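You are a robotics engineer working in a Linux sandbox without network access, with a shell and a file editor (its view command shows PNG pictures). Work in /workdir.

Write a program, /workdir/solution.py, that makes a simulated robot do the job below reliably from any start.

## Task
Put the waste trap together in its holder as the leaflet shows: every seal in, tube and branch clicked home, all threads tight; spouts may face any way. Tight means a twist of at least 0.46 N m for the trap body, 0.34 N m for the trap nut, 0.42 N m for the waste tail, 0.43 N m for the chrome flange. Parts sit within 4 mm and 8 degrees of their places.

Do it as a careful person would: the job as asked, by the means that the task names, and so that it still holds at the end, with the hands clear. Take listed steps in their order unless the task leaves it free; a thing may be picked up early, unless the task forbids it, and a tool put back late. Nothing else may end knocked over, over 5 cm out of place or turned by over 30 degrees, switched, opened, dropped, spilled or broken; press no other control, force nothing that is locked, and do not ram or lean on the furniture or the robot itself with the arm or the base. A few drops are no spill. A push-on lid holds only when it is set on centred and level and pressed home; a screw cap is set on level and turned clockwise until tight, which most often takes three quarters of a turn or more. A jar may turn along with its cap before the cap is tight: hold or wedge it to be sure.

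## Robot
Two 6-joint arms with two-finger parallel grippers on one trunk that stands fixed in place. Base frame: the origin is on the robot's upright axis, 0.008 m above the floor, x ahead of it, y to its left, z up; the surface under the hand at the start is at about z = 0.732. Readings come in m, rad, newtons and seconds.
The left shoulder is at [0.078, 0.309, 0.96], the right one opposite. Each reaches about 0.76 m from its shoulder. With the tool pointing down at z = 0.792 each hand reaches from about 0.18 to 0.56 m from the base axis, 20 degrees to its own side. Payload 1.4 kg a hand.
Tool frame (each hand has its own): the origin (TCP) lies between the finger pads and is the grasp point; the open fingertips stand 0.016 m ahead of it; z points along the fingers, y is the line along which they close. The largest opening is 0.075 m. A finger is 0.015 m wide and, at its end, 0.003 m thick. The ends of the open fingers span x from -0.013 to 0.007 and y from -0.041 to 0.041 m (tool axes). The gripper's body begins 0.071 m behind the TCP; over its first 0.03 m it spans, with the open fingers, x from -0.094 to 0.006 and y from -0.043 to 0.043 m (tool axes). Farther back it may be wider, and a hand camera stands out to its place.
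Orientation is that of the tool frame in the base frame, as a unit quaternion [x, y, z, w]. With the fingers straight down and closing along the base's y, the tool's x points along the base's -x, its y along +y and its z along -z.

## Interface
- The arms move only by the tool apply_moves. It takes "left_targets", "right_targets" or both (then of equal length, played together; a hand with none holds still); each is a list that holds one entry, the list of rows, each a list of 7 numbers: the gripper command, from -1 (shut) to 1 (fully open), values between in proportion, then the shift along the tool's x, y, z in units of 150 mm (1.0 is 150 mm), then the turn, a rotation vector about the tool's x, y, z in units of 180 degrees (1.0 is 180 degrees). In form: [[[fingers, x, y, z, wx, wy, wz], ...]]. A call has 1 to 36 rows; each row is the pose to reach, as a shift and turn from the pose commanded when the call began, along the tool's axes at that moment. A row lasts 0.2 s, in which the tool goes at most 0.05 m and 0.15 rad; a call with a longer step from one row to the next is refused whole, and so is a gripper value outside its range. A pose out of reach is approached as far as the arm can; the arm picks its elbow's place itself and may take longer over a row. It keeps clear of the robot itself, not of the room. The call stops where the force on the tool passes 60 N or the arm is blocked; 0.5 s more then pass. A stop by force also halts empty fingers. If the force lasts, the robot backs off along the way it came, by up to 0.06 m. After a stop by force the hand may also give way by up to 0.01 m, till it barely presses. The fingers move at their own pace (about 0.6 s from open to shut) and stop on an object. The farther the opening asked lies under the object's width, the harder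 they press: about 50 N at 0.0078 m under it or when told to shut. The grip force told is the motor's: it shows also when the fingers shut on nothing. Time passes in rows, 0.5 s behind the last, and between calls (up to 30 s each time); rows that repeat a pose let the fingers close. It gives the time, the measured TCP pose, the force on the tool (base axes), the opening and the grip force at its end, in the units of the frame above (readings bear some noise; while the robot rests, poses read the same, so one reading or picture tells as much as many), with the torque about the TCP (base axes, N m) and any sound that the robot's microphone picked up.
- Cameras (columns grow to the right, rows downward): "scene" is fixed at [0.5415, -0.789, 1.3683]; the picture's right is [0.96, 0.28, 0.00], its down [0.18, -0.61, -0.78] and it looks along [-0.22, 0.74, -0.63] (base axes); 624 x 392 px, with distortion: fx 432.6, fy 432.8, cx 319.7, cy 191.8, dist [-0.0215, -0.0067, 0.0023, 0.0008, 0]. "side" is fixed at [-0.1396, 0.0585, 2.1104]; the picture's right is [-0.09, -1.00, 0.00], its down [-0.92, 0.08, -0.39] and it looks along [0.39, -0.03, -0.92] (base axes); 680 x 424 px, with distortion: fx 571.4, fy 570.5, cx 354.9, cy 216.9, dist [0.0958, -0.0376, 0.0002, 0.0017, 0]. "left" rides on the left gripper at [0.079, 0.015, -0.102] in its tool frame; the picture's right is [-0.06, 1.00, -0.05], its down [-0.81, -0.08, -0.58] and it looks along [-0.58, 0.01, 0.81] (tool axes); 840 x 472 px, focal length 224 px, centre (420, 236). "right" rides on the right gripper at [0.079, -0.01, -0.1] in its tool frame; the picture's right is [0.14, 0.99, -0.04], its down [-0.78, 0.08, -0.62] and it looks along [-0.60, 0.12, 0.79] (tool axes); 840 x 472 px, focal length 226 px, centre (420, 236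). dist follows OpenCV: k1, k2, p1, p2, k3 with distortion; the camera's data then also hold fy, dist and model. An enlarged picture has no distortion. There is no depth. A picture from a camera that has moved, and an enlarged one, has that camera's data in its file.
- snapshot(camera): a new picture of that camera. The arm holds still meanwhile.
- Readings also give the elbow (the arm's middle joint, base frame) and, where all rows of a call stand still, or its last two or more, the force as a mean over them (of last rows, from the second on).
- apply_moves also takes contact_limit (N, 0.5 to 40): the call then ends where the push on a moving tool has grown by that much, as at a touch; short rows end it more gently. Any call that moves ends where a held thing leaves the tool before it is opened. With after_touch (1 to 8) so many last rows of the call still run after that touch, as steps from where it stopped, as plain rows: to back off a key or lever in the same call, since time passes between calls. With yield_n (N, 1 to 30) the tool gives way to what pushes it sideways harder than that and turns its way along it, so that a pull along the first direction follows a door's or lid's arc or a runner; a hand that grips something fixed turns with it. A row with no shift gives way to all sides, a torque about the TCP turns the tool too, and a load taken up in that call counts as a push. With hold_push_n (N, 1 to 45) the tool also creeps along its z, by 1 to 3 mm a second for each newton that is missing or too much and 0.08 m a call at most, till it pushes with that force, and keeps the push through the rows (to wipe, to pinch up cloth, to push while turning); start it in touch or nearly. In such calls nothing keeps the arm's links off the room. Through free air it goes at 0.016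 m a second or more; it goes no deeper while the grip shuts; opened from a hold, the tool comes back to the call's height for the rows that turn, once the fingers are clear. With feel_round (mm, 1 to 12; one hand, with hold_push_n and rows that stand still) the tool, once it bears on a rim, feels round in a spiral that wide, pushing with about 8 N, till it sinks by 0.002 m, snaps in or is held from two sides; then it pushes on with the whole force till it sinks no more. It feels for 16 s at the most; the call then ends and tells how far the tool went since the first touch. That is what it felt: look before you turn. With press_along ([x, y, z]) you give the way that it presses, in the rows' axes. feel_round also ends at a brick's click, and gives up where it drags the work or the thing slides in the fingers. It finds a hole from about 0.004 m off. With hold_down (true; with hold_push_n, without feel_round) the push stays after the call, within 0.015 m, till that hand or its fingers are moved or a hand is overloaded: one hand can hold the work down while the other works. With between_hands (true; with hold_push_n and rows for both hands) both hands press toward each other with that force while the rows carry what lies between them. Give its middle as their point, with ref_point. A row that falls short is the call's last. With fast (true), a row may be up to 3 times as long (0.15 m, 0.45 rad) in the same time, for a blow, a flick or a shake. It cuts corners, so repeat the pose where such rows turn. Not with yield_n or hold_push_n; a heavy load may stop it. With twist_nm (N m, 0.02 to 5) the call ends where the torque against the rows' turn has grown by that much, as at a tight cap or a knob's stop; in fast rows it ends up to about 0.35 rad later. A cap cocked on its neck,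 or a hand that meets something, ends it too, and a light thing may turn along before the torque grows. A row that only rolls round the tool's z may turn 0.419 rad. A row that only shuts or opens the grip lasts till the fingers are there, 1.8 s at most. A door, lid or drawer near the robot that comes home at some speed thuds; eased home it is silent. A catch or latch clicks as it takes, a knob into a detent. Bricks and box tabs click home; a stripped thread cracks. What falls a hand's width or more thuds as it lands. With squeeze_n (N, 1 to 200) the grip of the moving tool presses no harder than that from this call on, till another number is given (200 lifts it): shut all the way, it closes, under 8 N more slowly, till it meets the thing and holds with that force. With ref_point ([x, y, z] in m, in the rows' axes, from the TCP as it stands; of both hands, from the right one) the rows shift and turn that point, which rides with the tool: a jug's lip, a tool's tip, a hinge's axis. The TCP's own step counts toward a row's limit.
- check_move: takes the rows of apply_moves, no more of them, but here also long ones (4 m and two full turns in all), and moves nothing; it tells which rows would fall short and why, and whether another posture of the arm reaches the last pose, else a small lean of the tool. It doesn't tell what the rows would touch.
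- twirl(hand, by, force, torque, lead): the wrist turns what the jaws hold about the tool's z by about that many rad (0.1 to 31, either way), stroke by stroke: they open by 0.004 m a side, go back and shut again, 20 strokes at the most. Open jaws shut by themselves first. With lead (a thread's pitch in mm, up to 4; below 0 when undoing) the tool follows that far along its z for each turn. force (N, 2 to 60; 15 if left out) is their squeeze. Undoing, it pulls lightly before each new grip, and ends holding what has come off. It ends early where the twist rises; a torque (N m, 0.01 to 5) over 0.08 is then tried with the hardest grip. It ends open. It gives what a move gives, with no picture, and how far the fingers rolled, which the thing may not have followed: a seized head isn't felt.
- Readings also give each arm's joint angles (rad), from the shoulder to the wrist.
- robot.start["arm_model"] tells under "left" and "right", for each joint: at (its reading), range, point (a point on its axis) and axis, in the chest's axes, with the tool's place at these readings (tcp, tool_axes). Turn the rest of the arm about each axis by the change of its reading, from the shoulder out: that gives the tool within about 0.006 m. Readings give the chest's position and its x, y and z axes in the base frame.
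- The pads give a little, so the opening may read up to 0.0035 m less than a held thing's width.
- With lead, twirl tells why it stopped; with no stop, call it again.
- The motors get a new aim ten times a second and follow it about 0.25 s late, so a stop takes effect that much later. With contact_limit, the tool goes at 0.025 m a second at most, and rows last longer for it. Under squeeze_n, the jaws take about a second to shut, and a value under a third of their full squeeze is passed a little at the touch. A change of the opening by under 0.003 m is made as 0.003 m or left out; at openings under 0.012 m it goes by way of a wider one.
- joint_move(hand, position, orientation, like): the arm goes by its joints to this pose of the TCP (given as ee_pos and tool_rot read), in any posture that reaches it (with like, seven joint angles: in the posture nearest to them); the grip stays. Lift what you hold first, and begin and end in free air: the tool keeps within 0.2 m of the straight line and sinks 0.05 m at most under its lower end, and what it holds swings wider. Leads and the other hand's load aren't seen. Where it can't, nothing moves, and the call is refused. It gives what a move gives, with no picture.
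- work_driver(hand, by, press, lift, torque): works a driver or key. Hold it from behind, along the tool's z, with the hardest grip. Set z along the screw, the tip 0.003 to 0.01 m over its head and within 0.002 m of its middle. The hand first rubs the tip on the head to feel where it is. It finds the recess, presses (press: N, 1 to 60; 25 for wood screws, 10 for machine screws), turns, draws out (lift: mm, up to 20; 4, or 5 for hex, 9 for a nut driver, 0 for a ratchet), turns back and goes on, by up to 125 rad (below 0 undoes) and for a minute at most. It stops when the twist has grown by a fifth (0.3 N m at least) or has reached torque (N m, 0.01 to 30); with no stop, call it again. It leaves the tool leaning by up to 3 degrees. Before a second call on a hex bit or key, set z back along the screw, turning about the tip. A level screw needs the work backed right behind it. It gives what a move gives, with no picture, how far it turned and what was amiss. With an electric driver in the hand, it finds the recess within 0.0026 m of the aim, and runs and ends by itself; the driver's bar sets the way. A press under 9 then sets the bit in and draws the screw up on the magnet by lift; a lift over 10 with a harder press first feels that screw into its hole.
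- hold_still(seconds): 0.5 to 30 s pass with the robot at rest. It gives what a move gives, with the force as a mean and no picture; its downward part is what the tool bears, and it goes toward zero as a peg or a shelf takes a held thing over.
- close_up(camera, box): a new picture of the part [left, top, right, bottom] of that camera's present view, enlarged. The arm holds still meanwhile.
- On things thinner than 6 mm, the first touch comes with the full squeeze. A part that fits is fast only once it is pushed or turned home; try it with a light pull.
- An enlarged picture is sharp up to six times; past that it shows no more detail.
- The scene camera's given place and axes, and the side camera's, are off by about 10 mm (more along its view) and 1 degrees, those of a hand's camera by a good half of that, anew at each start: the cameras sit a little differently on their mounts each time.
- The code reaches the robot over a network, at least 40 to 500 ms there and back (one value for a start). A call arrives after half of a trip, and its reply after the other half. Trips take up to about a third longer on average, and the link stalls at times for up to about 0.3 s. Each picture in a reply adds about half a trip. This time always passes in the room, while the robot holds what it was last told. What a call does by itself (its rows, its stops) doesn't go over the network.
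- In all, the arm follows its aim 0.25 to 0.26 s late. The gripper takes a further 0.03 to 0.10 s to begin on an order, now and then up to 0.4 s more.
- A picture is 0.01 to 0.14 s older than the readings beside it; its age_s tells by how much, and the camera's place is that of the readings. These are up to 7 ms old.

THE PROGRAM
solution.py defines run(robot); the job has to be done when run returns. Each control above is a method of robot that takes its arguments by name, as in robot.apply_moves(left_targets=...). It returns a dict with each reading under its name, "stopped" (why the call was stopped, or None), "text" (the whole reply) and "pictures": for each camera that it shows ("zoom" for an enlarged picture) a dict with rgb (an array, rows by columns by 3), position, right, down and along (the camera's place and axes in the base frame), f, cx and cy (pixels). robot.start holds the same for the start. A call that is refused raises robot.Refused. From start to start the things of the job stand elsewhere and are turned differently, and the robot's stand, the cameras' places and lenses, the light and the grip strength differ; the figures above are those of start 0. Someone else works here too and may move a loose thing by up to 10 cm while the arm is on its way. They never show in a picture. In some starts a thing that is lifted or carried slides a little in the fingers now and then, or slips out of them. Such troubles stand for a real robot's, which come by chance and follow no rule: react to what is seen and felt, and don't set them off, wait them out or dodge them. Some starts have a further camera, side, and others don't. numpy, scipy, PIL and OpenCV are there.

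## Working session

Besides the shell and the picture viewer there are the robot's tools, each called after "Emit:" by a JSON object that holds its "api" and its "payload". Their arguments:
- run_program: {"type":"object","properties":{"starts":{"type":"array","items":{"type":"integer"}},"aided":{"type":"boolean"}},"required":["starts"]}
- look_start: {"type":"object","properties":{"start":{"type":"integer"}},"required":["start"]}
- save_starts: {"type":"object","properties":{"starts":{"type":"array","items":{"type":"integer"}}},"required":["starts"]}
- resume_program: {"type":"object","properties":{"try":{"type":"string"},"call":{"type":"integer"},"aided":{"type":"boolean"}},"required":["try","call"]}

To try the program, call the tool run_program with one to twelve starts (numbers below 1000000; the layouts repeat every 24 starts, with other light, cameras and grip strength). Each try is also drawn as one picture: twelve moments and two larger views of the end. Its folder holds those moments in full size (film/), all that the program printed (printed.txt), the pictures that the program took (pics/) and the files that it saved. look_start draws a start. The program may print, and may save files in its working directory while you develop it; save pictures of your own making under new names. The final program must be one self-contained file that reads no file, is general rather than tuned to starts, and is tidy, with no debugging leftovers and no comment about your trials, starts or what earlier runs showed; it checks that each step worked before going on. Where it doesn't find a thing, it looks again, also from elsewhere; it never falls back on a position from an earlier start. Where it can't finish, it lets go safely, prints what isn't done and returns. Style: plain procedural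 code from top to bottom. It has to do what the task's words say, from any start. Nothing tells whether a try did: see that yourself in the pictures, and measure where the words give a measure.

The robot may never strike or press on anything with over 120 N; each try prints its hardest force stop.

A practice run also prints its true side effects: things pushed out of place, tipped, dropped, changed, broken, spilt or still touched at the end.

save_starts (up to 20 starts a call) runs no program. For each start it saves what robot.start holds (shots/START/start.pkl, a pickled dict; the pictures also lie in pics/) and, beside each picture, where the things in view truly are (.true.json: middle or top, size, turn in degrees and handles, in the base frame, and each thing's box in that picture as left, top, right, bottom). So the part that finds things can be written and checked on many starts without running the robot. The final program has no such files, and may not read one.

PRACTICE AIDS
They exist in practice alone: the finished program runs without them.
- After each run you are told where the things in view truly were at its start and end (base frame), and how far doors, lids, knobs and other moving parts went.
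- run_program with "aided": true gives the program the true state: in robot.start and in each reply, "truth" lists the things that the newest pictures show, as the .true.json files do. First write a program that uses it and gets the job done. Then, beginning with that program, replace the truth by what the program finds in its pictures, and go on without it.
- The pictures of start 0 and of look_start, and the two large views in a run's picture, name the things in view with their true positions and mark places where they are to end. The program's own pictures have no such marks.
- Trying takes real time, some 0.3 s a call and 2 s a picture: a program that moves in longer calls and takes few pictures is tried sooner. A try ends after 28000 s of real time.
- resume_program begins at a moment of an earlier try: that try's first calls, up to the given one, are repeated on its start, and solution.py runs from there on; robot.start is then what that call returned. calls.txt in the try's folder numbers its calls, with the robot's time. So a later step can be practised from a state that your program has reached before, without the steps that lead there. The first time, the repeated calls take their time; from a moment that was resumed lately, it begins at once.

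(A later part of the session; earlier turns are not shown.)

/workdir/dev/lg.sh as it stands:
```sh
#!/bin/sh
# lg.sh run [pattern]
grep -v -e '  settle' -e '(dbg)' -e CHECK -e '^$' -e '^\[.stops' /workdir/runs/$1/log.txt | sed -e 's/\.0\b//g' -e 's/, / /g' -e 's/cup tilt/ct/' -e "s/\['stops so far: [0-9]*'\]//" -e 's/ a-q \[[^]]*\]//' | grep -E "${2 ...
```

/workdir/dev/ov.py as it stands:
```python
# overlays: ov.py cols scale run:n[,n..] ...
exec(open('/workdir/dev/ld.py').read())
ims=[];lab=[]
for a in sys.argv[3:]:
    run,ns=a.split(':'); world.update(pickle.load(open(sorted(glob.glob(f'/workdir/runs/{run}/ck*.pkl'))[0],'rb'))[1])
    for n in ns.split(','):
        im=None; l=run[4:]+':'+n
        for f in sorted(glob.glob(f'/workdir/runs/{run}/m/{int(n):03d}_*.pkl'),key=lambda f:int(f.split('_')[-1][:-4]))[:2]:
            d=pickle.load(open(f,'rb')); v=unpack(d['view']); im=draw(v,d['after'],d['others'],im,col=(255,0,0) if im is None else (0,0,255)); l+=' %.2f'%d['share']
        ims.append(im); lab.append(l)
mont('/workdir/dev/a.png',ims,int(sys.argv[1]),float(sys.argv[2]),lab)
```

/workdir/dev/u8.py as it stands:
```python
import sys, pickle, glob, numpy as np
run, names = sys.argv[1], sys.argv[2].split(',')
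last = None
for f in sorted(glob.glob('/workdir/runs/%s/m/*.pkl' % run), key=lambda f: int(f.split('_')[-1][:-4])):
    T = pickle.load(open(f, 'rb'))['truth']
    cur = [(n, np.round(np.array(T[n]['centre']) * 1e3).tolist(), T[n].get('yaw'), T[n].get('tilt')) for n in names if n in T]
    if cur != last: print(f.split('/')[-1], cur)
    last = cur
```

View /workdir/dev/a.png

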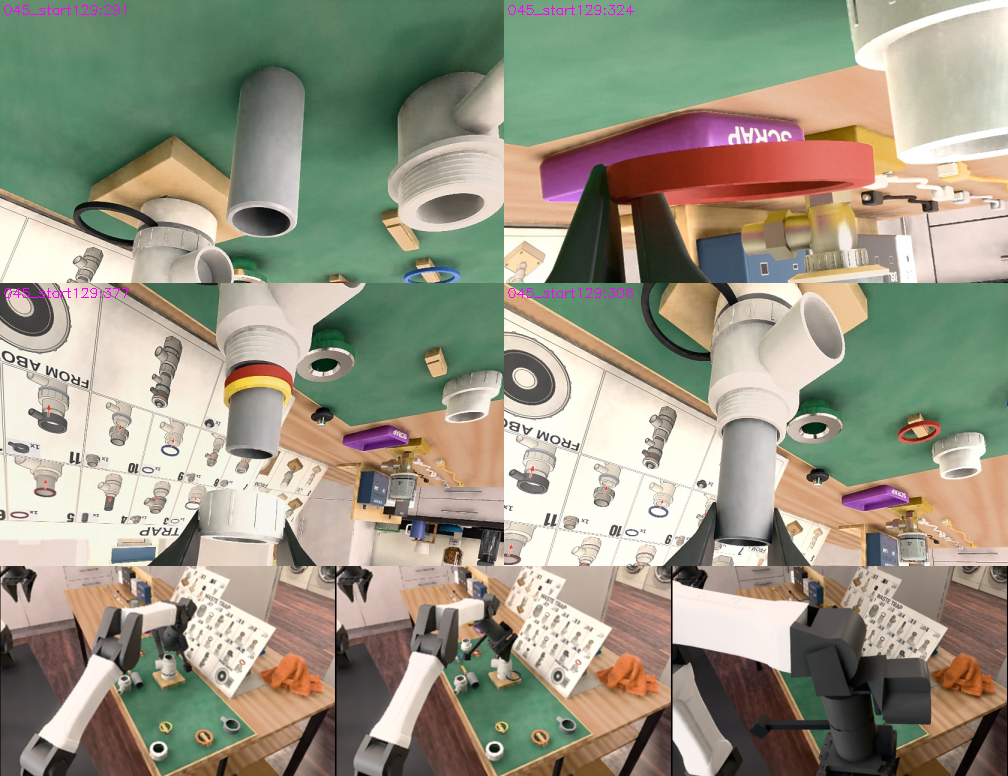

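```bash
cd /workdir; sh dev/lg.sh 045_start136 '.' 150 | sed -n '/RESULT trap body/,/RESULT dip/p' | grep -v -e press -e joint | awk '/guesses/{if(++n>2)next} /ERR/{n=0} {print}' | head -40; python3 dev/u8.py 045_start136 'dip tube' | head -8;  python3 dev/ov.py 3 0.45 045_start136:133,141,149,214,278
```

```text
RESULT trap body T [1 -1 -12] t1 ct1 seat 12.5 t 313 06:01:23
#133 ERR Mishap: the dip tube is not where it was.
  guesses [([312 48 759] [1 0.2 0] 0.81) ([309 -26 743] [0 0 1] 0.18) ([309 -26 813] [0 0 -1] 0.16) ([441 79 741] [0 0 1] 0.15)]
#141 ERR Mishap: the dip tube is not where it was.
  guesses [([312 48 759] [1 0.2 0] 0.59) ([335 -46 759] [-0.9 0.3 0] 0.15) ([306 -33 741] [0 0 1] 0.14) ([442 84 741] [0 0 1] 0.12)]
#149 ERR Mishap: the dip tube is not where it was.
  guesses [([312 48 759] [1 0.2 0] 0.37) ([309 -27 743] [0 0 1] 0.16) ([441 78 741] [0 0 1] 0.15) ([309 -27 813] [0 0 -1] 0.14)]
  guesses [([311 48 761] [1 0.2 0] 0.29) ([319 -47 733] [0 0 1] 0.15) ([310 -49 743] [0 0 1] 0.13) ([439 52 733] [0 0 1] 0.13)]
#214 ERR Mishap: the dip tube is not where it was.
  guesses [([313 48 759] [1 0.2 0] 0.24) ([309 -27 743] [0 0 1] 0.15) ([309 -27 813] [0 0 -1] 0.14) ([441 78 741] [0 0 1] 0.14)]
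  guesses [([242 -214 757] [-0 1 0] 0.21) ([319 -46 733] [0 0 1] 0.12) ([310 -49 743] [0 0 1] 0.12) ([310 -49 813] [0 0 -1] 0.12)]
#278 ERR Mishap: the dip tube is not where it was.
  guesses [([311 47 759] [1 0.2 0] 0.17) ([310 -27 741] [0 0 1] 0.17) ([440 78 741] [0 0 1] 0.16) ([289 -74 753] [0.7 0.7 0] 0.15)]
  guesses [([311 48 761] [1 0.2 0] 0.15) ([319 -46 733] [0 0 1] 0.15) ([310 -49 743] [0 0 1] 0.13) ([310 -49 813] [0 0 -1] 0.12)]
#340 ERR Mishap: the dip tube is nowhere to be seen.
  guesses [([330 -125 739] [0 0 1] 0.09) ([330 -125 809] [0 0 -1] 0.09) ([283 -262 743] [0 0 1] 0.08) ([279 -260 809] [0 0 -1] 0.08)]
  guesses [([603 -105 743] [0 0 1] 0.09) ([603 -105 813] [0 0 -1] 0.08) ([606 -105 729] [0 0 1] 0.07) ([563 -351 733] [0 0 1] 0.06)]
#397 ENDS [0.05000000074505806 0.6200000047683716]
#397 PICK dip tube left lean -110 0 t 1050
#404 picked gap 30.2 off [-1.6 -0.6 4.3] [-0.1 -0.5 0.2]
#412 PICK dip tube left lean -45 0 t 1088
#419 picked gap 31 off [2.8 -1.1 3.8] [-0.4 1 -0.4]
#427 PICK dip tube left lean 20 0 t 1112
#436 picked gap 31 off [1.7 0.4 1] [-0.8 -0.7 0.3]
#446 started? 0 [1.4 -6.5] askew 0 T [0 -0 -7] t1 ct0 T [-0 0 -12] t0 ct0
#453 TEXT heard: snap
RESULT dip tube T [-1 -0 -28] t0 ct0 seat 26.5 t 1152 06:14:27
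066_1.pkl [('dip tube', [349.0, 49.0, 766.0], 108.0, 90)]
071_2.pkl [('dip tube', [349.0, 50.0, 766.0], 101.0, 90)]
404_78.pkl [('dip tube', [348.0, 51.0, 809.0], 109.0, 89)]
406_79.pkl [('dip tube', [447.0, 200.0, 796.0], -111.0, 92)]
414_80.pkl [('dip tube', [443.0, 199.0, 766.0], -104.0, 90)]
419_81.pkl [('dip tube', [444.0, 199.0, 810.0], -106.0, 90)]
421_82.pkl [('dip tube', [483.0, 181.0, 815.0], 76.0, 1)]
429_83.pkl [('dip tube', [482.0, 179.0, 785.0], 76.0, 0)]
```

View /workdir/dev/a.png

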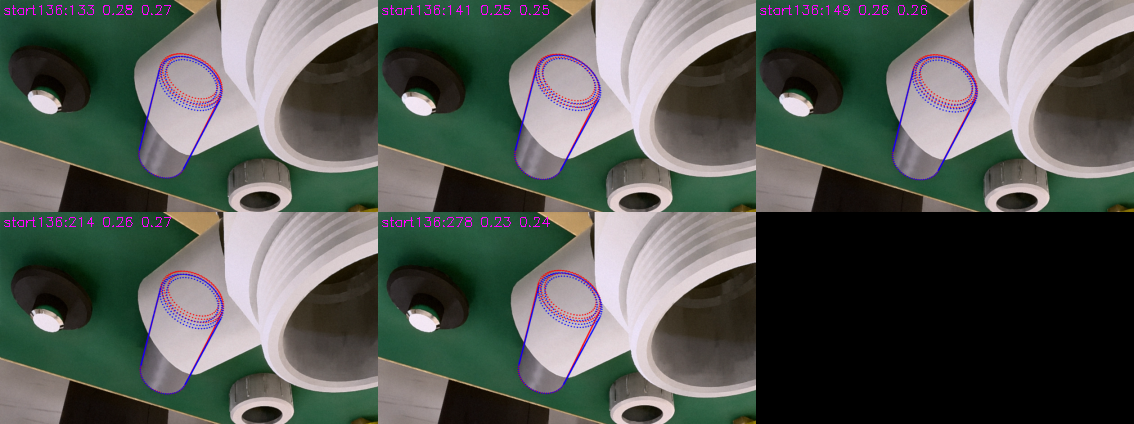

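```bash
cd /workdir && for r in 045_start74 045_start122 045_start134 043_start29 043_start116; do echo "== $r"; sh dev/lg.sh $r '.' 120 | sed -n '/RESULT blue/,/RESULT waste/p' | grep -B4 'tail slipped' | grep -v 'ERR'; done; echo; sh dev/lg.sh 045_start135 '.' 120 | grep -B4 -A3 'does not stand';  sh dev/lg.sh 045_start133 '.' 120 | sed -n '/on trap red/,/RESULT yellow/p' | grep -v -e 'press aim' -e joint
```

```text
== 045_start74
#506 PICK waste tail left lean 25 0 t 878
#514 picked gap 37.5 off [-1.8 -0.1 -0.5] [0.3 0.2 -0.1]
#515 TEXT heard: thud
#515 TEXT stopped in row 7 (left hand): the held thing left the tool; the commanded pose is now the measured one
== 045_start122
RESULT blue washer T [-0 -1 -16] t0 ct0 seat 15.5 t 761 06:17:27
#334 PICK waste tail left lean 25 0 t 761
#343 picked gap 38 off [-2.3 0.1 -0.2] [0.3 0.3 -0.1]
#344 TEXT stopped in row 4 (left hand): the held thing left the tool; the commanded pose is now the measured one
== 045_start134
RESULT blue washer T [-1 -0 -16] t0 ct0 seat 15.5 t 824 06:21:30
#435 PICK waste tail right lean 45 0 t 824
#447 picked gap 38.2 off [-0 0 0.2] [0 0 0]
#448 TEXT stopped in row 1 (right hand): the held thing left the tool; the commanded pose is now the measured one
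== 043_start29
#417 PICK waste tail left lean 40 0 t 733
#426 picked gap 37 off [-1.5 -0.2 -0.1] [0.7 0.3 -0.6]
#427 TEXT heard: thud
#427 TEXT stopped in row 6 (left hand): the held thing left the tool; the commanded pose is now the measured one
== 043_start116
#453 PICK waste tail left lean 35 0 t 928
#463 picked gap 38.1 off [-1.3 -0.3 -0.2] [0.9 1.2 -0.6]
#464 TEXT heard: thud
#464 TEXT stopped in row 7 (left hand): the held thing left the tool; the commanded pose is now the measured one

    proof -18.5 1.00 [-1.1 -0.8 5.5] T [0 -1 -12] t0 ct0 yaws [-97 94]
RESULT waste tail T [0 -1 -12] t0 ct0 seat 12 t 952 06:23:40
#413 PICK overflow collar right lean 40 0 t 952
#423 picked gap 50.1 off [-1.9 0.5 0.7] [0.4 0.2 -0.3]
#425 ERR Mishap: the trap does not stand as it did.
#443 PICK overflow collar left lean 35 0 t 1025
#451 picked gap 49.7 off [1.8 0 0.8] [-0.2 0.3 0.1]
#453 joint [-3.4 3.5 27.4] 10 F [-1 2 0] ax [1.3 0.1] T [-5 5 26] t10 ct0
#242 on trap red pipe seal [0.6 -4.3] 14 0.66 oh 0.6 T [0 -1 -4] t14 ct0
RESULT red pipe seal T [0 -1 -4] t14 ct0 seat 43.5 t 457 06:08:06
#242 PICK yellow slip ring right lean 40 0 t 457
#250 picked gap 38.4 off [1 -0.4 -4.3] [-0.7 0 0.6]
#262 started? 0 [3.4 -0.2] askew 0 T [3 2 0] t1 ct0 T [-1 0 -6] t9 ct0
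#282 started? 1 [4.6 -0.1] askew 0 T [4 3 0] t0 ct0 T [-1 0 -6] t9 ct0
#295 started? 2 [3.2 -0.2] askew 1 T [4 2 0] t1 ct0 T [0 0 -7] t9 ct0
#311 started? 3 [2.2 -0.2] askew 2 T [5 3 0] t3 ct0 T [0 0 -7] t9 ct0
#313 ERR Mishap: the yellow slip ring would not start on the dip tube.
#323 on trap red pipe seal [0.2 -7.2] 8 0.6 oh -1000 T [-1 0 -7] t9 ct0
RESULT red pipe seal T [-1 0 -7] t9 ct0 seat 43.5 t 554 06:11:59
#323 PICK yellow slip ring right lean 40 0 t 554
#336 picked gap 37.5 off [6.1 -0 1.3] [0 0.1 -0]
#350 started? 0 [1.3 -9.5] askew 3 T [1 0 -10] t3 ct0 T [0 -1 -14] t3 ct0
#361 on trap yellow slip ring [0.1 -37.8] 1 0.58 oh -1000 T [1 1 -38] t1 ct0
RESULT yellow slip ring T [1 1 -38] t1 ct0 seat 38.5 t 599 06:14:08
```

```bash
cd /workdir && python3 dev/ov.py 3 0.45 045_start135:425 045_start121:715 045_start133:640 045_start74:65,73,723; for x in "121 stopper" "133 flange" "74 stopper"; do set -- $x; sh dev/lg.sh 045_start$1 '.' 150 | grep -B2 -A2 "$2 is not where" | tail -5; done; grep -B1 -A14 'PICK black' runs/045_start74/log.txt | cut -c1-110 | head -12
```

```text
#703 picked gap 22.4 off [-3.1 0.2 2.3] [-0.3 -0.1 -0.6]
#712 PICK basin stopper right lean -30 0 t 1280
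#715 ERR Mishap: the basin stopper is not where it was.
  guesses [([488 -1 743] [0 0 1] 0.39) ([488 -1 729] [0 0 1] 0.24) ([486 1 766] [0 0 -1] 0.19) ([472 -1 748] [0.6 -0.5 0.6] 0.14)]
#721 PICK basin stopper right lean 45 0 t 1309
#630 picked gap 30.7 off [0.5 0.2 0.6] [0.4 0.8 -0.6]
#638 PICK chrome flange right lean 45 0 t 1090
#640 ERR Mishap: the chrome flange is not where it was.
  guesses [([502 -216 752] [-0.1 0.8 0.6] 0.79) ([581 -57 758] [0.8 0 0.6] 0.48) ([499 -197 743] [0 0 1] 0.26) ([499 -197 733] [0 0 1] 0.23)]
#646 PICK chrome flange right lean 45 0 t 1118
RESULT chrome flange T [0 0 -18] t0 ct0 seat 17.5 t 1333 06:38:13
#720 PICK basin stopper left lean 30 0 t 1333
#723 ERR Mishap: the basin stopper is not where it was.
  guesses [([427 322 739] [0 0 1] 0.53) ([430 322 733] [0 0 1] 0.45) ([426 322 766] [0 0 -1] 0.25) ([432 320 746] [-0.6 0.5 0.6] 0.23)]
#729 PICK basin stopper left lean 30 0 t 1352
CHECKPOINT 63 survey
#63 PICK black cup seal left lean 15 1 t 149
  settle 2 [-5.0, 0.3, 1.4] [-0.9, -0.0, -0.2]
#71 ERR Mishap: the grasp missed the black cup seal.
#71 PICK black cup seal right lean 25 -1 t 193
  settle 4 [1.8, 0.3, 5.9] [0.7, -0.2, 0.3]
#81 ERR Mishap: the grasp missed the black cup seal.
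#81 PICK black cup seal left lean 15 -1 t 212
  settle 2 [-2.3, -0.2, 0.8] [0.3, 0.3, -0.0]
#90 picked gap 3.5 off [-1.8, 0.6, 0.6] [-0.6, 0.0, 0.2]
#92 joint [-1.4, -2.9, 33.9] 9 F [-0.0, 1.0, 0.0] ax [1.0, -0.1] T [-3.0, -3.0, 35.0] t9 ct0
  settle 1 [1.4, -0.8, 3.8] [0.1, -0.5, -0.4]Traceback (most recent call last):
  File "/workdir/dev/ov.py", line 11, in <module>
    mont('/workdir/dev/a.png',ims,int(sys.argv[1]),float(sys.argv[2]),lab)
    ~~~~^^^^^^^^^^^^^^^^^^^^^^^^^^^^^^^^^^^^^^^^^^^^^^^^^^^^^^^^^^^^^^^^^^
  File "<string>", line 7, in mont
cv2.error: OpenCV(4.12.0) /io/opencv/modules/imgproc/src/resize.cpp:4208: error: (-215:Assertion failed) !ssize.empty() in function 'resize'
```

View /workdir/dev/a.png

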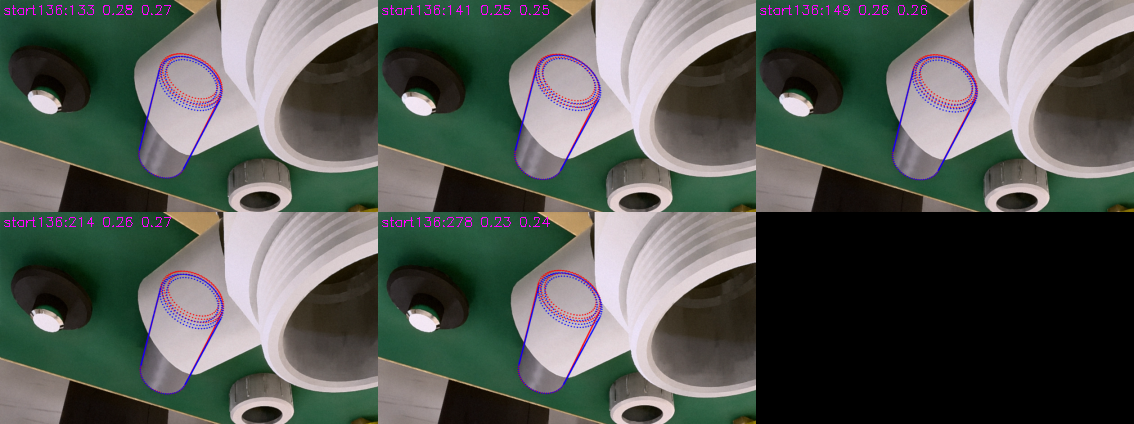

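```bash
cd /workdir; ls; wc -l src/*.py; ls runs | tail -15
```

```text
__pycache__
dev
pics
runs
shots
solution.py
src
start0
    96 src/a_kin.py
   259 src/b_arm.py
    63 src/d_shape.py
   261 src/e_fit.py
   113 src/f_cal.py
   260 src/g_find.py
   286 src/h_plan.py
   108 src/i_survey.py
   318 src/j_work.py
   481 src/k_fit.py
    18 src/z_main.py
  2263 total
043_start87
043_start89
043_start91
045_start120
045_start121
045_start122
045_start124
045_start129
045_start131
045_start132
045_start133
045_start134
045_start135
045_start136
045_start74
```

```bash
cd /workdir; cat src/j_work.py
```

```text
# ---------------------------------------------------------------- picking up and putting down

def nearby(part):
    return [other for name, other in world["parts"].items()
            if name != part["name"] and np.linalg.norm(other["foot"] - part["foot"]) < 0.13]


def held_part(hand):
    position, axes = true_pose(hand)
    return moved(world[hand]["load"], position, turn_vector(axes), np.zeros(3))


def as_load(hand, part):
    position, axes = true_pose(hand)
    return moved(part, -position, turn_vector(axes.T), position)


def grips(hand, load):
    """Whether the fingers stand as far apart as the part is wide."""
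    return max(load["width"] - 5 * MM, 1 * MM) < reading(hand, "finger_gap") < load["width"] + 2.5 * MM


def check_hold(hand):
    load = world[hand]["load"]
    if load and world[hand]["gap"] == 0 and not grips(hand, load):
        if world["reply"]["stopped"] or reading(hand, "finger_gap") < 1.2 * MM:
            world["missing"].add(load["name"])
            let_go(hand, held_part(hand))
            raise RuntimeError(f"the {load['name']} slipped out of the fingers")


def shown_in(view, points, others):
    """Which points are in the picture and hidden neither by the hand nor by the other parts."""
    sight = points + np.arange(1, 90, 1.5)[:, None, None] * MM * unit(view["place"] - points)
    shown = in_picture(view, points) & ~behind_hand(view, points)
    for other in others:
        shown &= ~inside_part(other, sight).any(0)
    return shown


def colour_share(part, view, others=()):
    """The share of a part, as far as it is not hidden, that shows its colour in a view."""
    points = points_within(part)
    points = points[shown_in(view, points, others)]
    return float(np.mean(colour_match(part["name"], [view], points) > 0.03)) if len(points) > 8 else 0.0


def ring_outline(part, view, others):
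    """Points on a ring's outline in a view, and their directions; the edges' normals point away from the ring."""
    corners, (first, second) = section(part["name"]), across_axes(part["axis"])
    angles = np.arange(60)[:, None] * np.pi / 30
    out = np.cos(angles) * first + np.sin(angles) * second
    points, directions = part["foot"] + corners[:, :1, None] * out + corners[:, 1:, None] * part["axis"], np.cross(part["axis"], out)
    across = (project(view, points) * edge_normals(view, points.mean(0), directions)).sum(-1)
    points = np.r_[points[across.argmax(0), range(60)], points[across.argmin(0), range(60)]]
    shown = shown_in(view, points, [part, *others])
    return points[shown], np.r_[directions, -directions][shown]


def colour_steps(view, pixels, normals, reach):
    """For each point, how many pixels along its normal the ring's colour ends, and how clearly."""
    width = 8
    steps = np.arange(-np.ceil(2 * reach) - width, np.ceil(2 * reach) + width) / 2 + 0.25
    match = cv2.remap(view["match"], np.float32(pixels[:, None] + steps[:, None] * normals[:, None]), None, cv2.INTER_LINEAR)
    means = np.lib.stride_tricks.sliding_window_view(match, width, axis=1).mean(-1)
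    clear, places = np.maximum(means[:, :-width] - means[:, width:], 0), steps[width - 1:-width] + 0.25
    best = (clear * np.exp(-0.4 * (places / reach) ** 2)).argmax(1)
    return places[best], clear[range(len(best)), best] ** 2


def locate_ring(guesses, view, others):
    """Fit a ring to the outline of its colour, starting from each guess. Returns the best fit and the share of its outline found."""
    colours, found = cv2.GaussianBlur(view["rgb"], (0, 0), 0.8), []
    own, paper, board = (likeness(name, view, colours) for name in (guesses[0]["name"], "paper", "board"))
    odds = (own / (paper + board + 0.11)) ** 2
    view["match"] = odds / (odds + 1)
    for part in guesses:
        for reaches in ((4, 2.5), (2.5, 1.5), (1, 0.6)):
            outline = ring_outline(part, view, others)
            part = moved(part, *fit_edges([(view, *outline)], middle_of(part), 4 * MM, 10 * DEG, reaches, colour_steps)[:2])
        (part,), edges = refine([part], [view], others, 1 * MM, 2 * DEG, reaches=(0.7, 0.5, 0.4))
        share = fit_edges([(view, *ring_outline(part, view, others))], middle_of(part), 1e-6, 1e-6, [0.7], colour_steps)[2]
        share *= len(outline[0]) / (len(outline[0]) + 15)
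        found.append((share * (edges + 0.2), part, share))
    return max(found, key=lambda result: result[0])[1:]


def scattered(part, shift=3 * MM):
    """A part as it is, and a little shifted and tilted in many ways."""
    return [part] + [moved(part, shift * way, 8 * DEG * tilt) for way, tilt in np.random.default_rng(0).normal(size=(15, 2, 3))]


def see_part(hand, name):
    """Measure a loose part from near by."""
    part, others = world["parts"][name], nearby(world["parts"][name])
    view, share = look(hand, box_around(part, 0.016)), 0.0
    if not (name in RINGS and over_trap(part)):
        for guess in [part] + [moved(part, 0, 14 * DEG * way) for way in heading(np.arange(8) * np.pi / 4)]:
            (seen,), edges = refine(measure([guess], view, others, 0.014, 0.014, 4 * DEG)[0], [view], others, tilt_spread=4 * DEG)
            part, share = (seen, edges) if edges > 1.15 * share else (part, share)
            if share > 0.55:
                break
    if name in RINGS and share < 0.55:
        part, share = max((part, share), locate_ring(scattered(part), view, others), key=lambda result: result[1])
    if share < 0.3 or (share < 0.65 and colour_share(part, view, others) < 0.5):
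        doubt(name)
        raise RuntimeError(f"the {name} is not where it was")
    if name in RINGS and on_bar(part) and part["axis"][2] > np.cos(5 * DEG):
        world["bars"] = [part if bar["name"] == name and np.linalg.norm(bar["foot"] - part["foot"]) < 0.04 else bar for bar in world["bars"]]
    world["parts"][name] = part
    return part


def step_at_top(tube, view):
    """From 0 to 1, how dark a line runs between the tube's end face and its flank, as at a step but not at a chamfer."""
    top, axis = top_of(tube), tube["axis"]
    sideways = unit(np.cross(axis, view["place"] - top))
    angles = np.arange(-66, 66, 1)[:, None, None] * DEG
    radii, depths = (np.interp(np.arange(33), [0, 8, 24, 32], knots)[:, None] * MM for knots in ([14.2, 15.1, 16, 16], [0, 0, 1.2, 3]))
    points = top + radii * (np.cos(angles) * np.cross(sideways, axis) + np.sin(angles) * sideways) - depths * axis
    shades = cv2.remap(np.float32(view["rgb"]).mean(-1), np.float32(project(view, points)), None, cv2.INTER_LINEAR)
    shades = shades.reshape(11, 12, 33).mean(1)
    brim = np.minimum(np.maximum.accumulate(shades, 1), np.maximum.accumulate(shades[:, ::-1], 1)[:, ::-1])
    return (brim - shades).max(1).mean() / (np.ptp(shades, axis=1).mean() + 10)


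def orient_tube():
    """Look at the dip tube's ends from near by; the end with the step is its foot."""
    tube, steps = world["parts"]["dip tube"], [0.25, 0.25]
    for end in range(2):
        options = [(3.5, None, None)]
        for hand in HANDS:
            q, sight = viewpoints(hand, top_of(tube), 0.03)
            slant = np.arccos(-unit(sight) @ tube["axis"]) / DEG
            options += zip(((slant - 53) / 10) ** 2 + 200 * (np.linalg.norm(sight, axis=1) - 0.14) ** 2 + 3 * unit(sight)[:, 2], [hand] * len(q), q)
        _, hand, q = min(options, key=lambda option: option[0])
        if hand:
            take_turn(hand)
            travel(hand, q, rest=2)
            tube = see_part(hand, "dip tube")
            view = look(hand, box_around(tube, 6 * MM)[8:])
            seen = measure([tube], view, nearby(tube), 3 * MM, 3 * MM, 4 * DEG)[0]
            steps[end] = step_at_top(refine(seen, [view], nearby(tube), tilt_spread=4 * DEG)[0][0], view)
        tube = world["parts"]["dip tube"] = turned_over(tube)
    log('#%d ENDS' % DBG['n'], r1(steps, 1, 2))
    if steps[0] > steps[1]:
        world["parts"]["dip tube"] = turned_over(tube)


def see_load(hand, view, others=()):
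    """Measure where the held part sits in the fingers."""
    held = held_part(hand)
    if held["name"] in RINGS:
        held, share = locate_ring(scattered(held), view, others)
    else:
        (slid,), slid_share = measure([held], view, others, tilt_spread=4 * DEG)
        (held,), share = refine([held], [view], others, tilt_spread=4 * DEG)
        held, share = (slid, slid_share) if slid_share > share + 0.05 else (held, share)
    if held["name"] == "basin stopper":  # the grip squashes it, so its size does not tell how far off it is
        sight = unit(middle_of(held) - view["place"])
        held = moved(held, ((middle_of(held_part(hand)) - middle_of(held)) @ sight) * sight)
    if share > 0.25:
        world[hand]["load"] = as_load(hand, held)


def note_miss(hand, load):
    """Remember a hold that failed. After a few of them the part is looked for anew."""
    world["missed"].append((hand, load["side"], load["lean"]))
    if len(world["missed"]) % 3 == 0:
        doubt(load["name"])


def hover_over(hand, load):
    """Bring the open fingers over a loose part, as it is seen from there. Returns its pose, the spin and the joint angles."""
    for looked in range(5):
        cost, pose, spin = best_grasp(hand, load, world["parts"][load["name"]], staying=looked > 0)
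        if cost == np.inf:
            break
        hover = joints_holding(hand, load, pose["foot"] + hover_height(pose) * UP, spin, pose["axis"])
        if looked and is_at(hand, hover, 16, 16) and np.abs(hover - true_joints(hand))[4:].max() < 18 * DEG:
            return pose, spin, hover
        travel(hand, hover, opening_for(load), rest=1)
        see_part(hand, load["name"])
    note_miss(hand, load)
    raise RuntimeError(f"the {load['name']} cannot be gripped as planned")


def lift_off(hand, grasp, clear, hover):
    """Lift what was gripped. A ring that jams on its bar comes free when it is pushed the way the fingers point."""
    load = world[hand]["load"]
    for ahead in (3 * MM, 12 * MM):
        go(hand, [clear + fine_step(hand, clear, ahead * true_pose(hand)[1][:, 2] * [1, 1, 0]), hover], speed=0.5)
        if load["name"] not in RINGS or is_at(hand, hover, 25, 22):
            return
        go(hand, [clear, grasp], speed=0.5)
    let_go(hand, held_part(hand))
    note_miss(hand, load)
    raise RuntimeError(f"the {load['name']} sticks fast")


def pick(hand, load):
    """Take a loose part into the given hold, and lift it unless it is already started on the trap."""
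    name = load["name"]
    take_turn(hand)
    pose, spin, hover = hover_over(hand, load)
    off_bar = name in RINGS and not on_bar(pose)
    lowest = 2.5 * MM * (name not in RINGS) if is_lying(pose) else max(tips_under(load) - 0.5 * MM, 0) * off_bar
    path = [joints_holding(hand, load, pose["foot"] + (lowest + height) * UP, spin, pose["axis"])
            for height in (hover_height(pose) - 0.015, 0.008, 0.004, 0.002, 0)]
    go(hand, path[:-1], speed=0.4)
    settle(hand, path[-1], 1.8, 0.8 if is_soft(name) else 1.5, 6)
    if is_at(hand, path[-1], 4, 2 if name in RINGS else 3.5):
        command(hand, [], grip=0)
    if world[hand]["gap"] or not grips(hand, load):
        note_miss(hand, load)
        rise(hand, 0.03, grip=opening_for(load))
        raise RuntimeError(f"the grasp missed the {name}")
    axes = true_pose(hand)[1]
    world[hand]["load"] = dict(load, spout=world["parts"].pop(name)["spout"] @ axes,
                               foot=load["foot"] + (miss(hand, path[-1]) - lowest * UP) @ axes * [1, 0, 1])
    if not is_started(pose):
        lift_off(hand, path[-1], path[1], hover)
        see_load(hand, look(hand, box_around(held_part(hand), 0.012)))


def let_go(hand, part):
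    opening = opening_for(world[hand]["load"])
    world[hand]["load"], world["parts"][part["name"]] = None, part
    rise(hand, hover_height(part), grip=opening)


def free_spots(hand, name):
    """Places on the board with room for a part, the handiest first."""
    board = world["board"]
    spots = board["centre"] + np.reshape(np.mgrid[-0.13:0.11:0.02, -0.32:0.33:0.02, 0:1].T, (-1, 3)) @ board["axes"].T
    room = room_distance(spots + 0.01 * UP, [name]) - (SPOUTS[name][2] if name in SPOUTS else radius_of(name))
    worth = np.minimum(room, 0.035) - 0.5 * np.maximum(beyond_board(spots) + 0.09, 0)
    for user in (hand, nearest_hand(world["parts"]["trap cup"]["foot"])):
        worth -= 0.8 * (np.linalg.norm((spots - shoulder(user))[:, :2], axis=1) - 0.45) ** 2
    chosen = []
    for index in np.argsort(-worth):
        if room[index] > 0.008 and all(np.linalg.norm(spots[index] - spot) > 0.035 for spot in chosen):
            chosen.append(spots[index])
    return chosen[:10]


def best_place(hand, load):
    """Cost, pose and spin of the best way to put a held part on the board: upright, else with its top toward the arm, else on its top."""
    name, options = load["name"], [(np.inf, None, 0.0)]
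    spots, lying = free_spots(hand, name), max(TOPPLED.get(name, [90])[0], 80)
    ways = [(0, 0, 0)] + [(8 + abs(angle) / 15, lying, angle) for angle in (0, 40, -40, 80, -80, 130, -130, 180)] + [(30, 180, 0)]
    for extra, tilt, angle in ways:
        for rank, spot in enumerate(spots if min(option[0] for option in options) > extra else []):
            pose = toppled(name, spot, azimuth_of(shoulder(hand) - spot) + angle * DEG, tilt * DEG)
            cost, spin = best_spin(hand, load, pose, 0.03, carried=True)
            options.append((cost + extra + 0.05 * rank, pose, spin))
    return min(options, key=lambda option: option[0])


def put_down(hand):
    """Stand the held part on a free spot of the board, or lay it there."""
    cost, pose, spin = best_place(hand, world[hand]["load"])
    if cost == np.inf:
        raise RuntimeError(f"there is no place to put the {world[hand]['load']['name']} down")

    def at(height):
        return joints_holding(hand, world[hand]["load"], pose["foot"] + height * MM * UP, spin, pose["axis"])

    travel(hand, at(30))
    see_load(hand, look(hand, box_around(held_part(hand), 0.012)))
    for height in range(8, -21, -4):
        go(hand, [at(height + 3), at(height + 1), at(height)], speed=0.3)
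        if (held_part(hand)["foot"] - pose["foot"])[2] > (height + 4) * MM and reading(hand, "ft_force")[2] > 1:
            break
    go(hand, [true_joints(hand)])
    part = held_part(hand)
    let_go(hand, dict(pose, foot=part["foot"], spout=part["spout"]))


def plan_relay(part):
    """The cheapest way to bring a part to a handier place, standing if that can be: cost, hand and hold."""
    loads, best = ways_to_hold(part["name"], LEANS), (np.inf, None, None)
    if part["name"] in FOOT_GRIPS:
        loads = ([load for load in loads if part["name"] == "dip tube" or -56 * DEG < load["lean"] < 101 * DEG]
                 + [by_foot(load) for load in loads if not -124 * DEG < load["lean"] < 79 * DEG])
    if part["spout"].any() and all(best_grasp(hand, load, part)[0] > 12 for hand in HANDS for load in loads):
        loads += [by_spout(load) for load in loads]
    grasps = [(*best_grasp(hand, load, part), hand, load) for hand in HANDS for load in loads]
    for cost, pose, spin, hand, load in sorted(grasps, key=lambda grasp: grasp[0] + abs(grasp[4]["lean"])):
        cost += 2 * max(abs(load["lean"]) / DEG - 45, 0) / 45
        if cost < best[0]:
            axes = arm_at(hand, joints_holding(hand, load, pose["foot"], spin, pose["axis"]))[1]
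            cost += best_place(hand, dict(load, spout=part["spout"] @ axes))[0]
            best = min(best, (cost, hand, load), key=lambda option: option[0])
    return best


def fetch(name):
    """Take a part into a hold in which it can be fitted, if need be by way of a handier place. Returns the hand."""
    for _ in range(5):
        if name == "blue washer" and (len(world["missed"]) > 1 or not on_bar(world["parts"][name])):
            world["washer on bar"] = False
        cost, hand, load = plan_fitting(world["parts"][name])
        direct = cost < 4.5 or is_started(world["parts"][name])
        if not direct:
            relay = plan_relay(world["parts"][name])
            direct = cost < relay[0] + 2
            cost, hand, load = (cost, hand, load) if direct else relay
        if cost > 100:
            doubt(name)
            raise RuntimeError(f"the {name} is out of reach")
        pick(hand, load)
        if direct and not (is_soft(name) and tips_under(world[hand]["load"]) > 5 * MM):
            return hand
        put_down(hand)
    raise RuntimeError(f"the {name} did not come into a useful hold")
```

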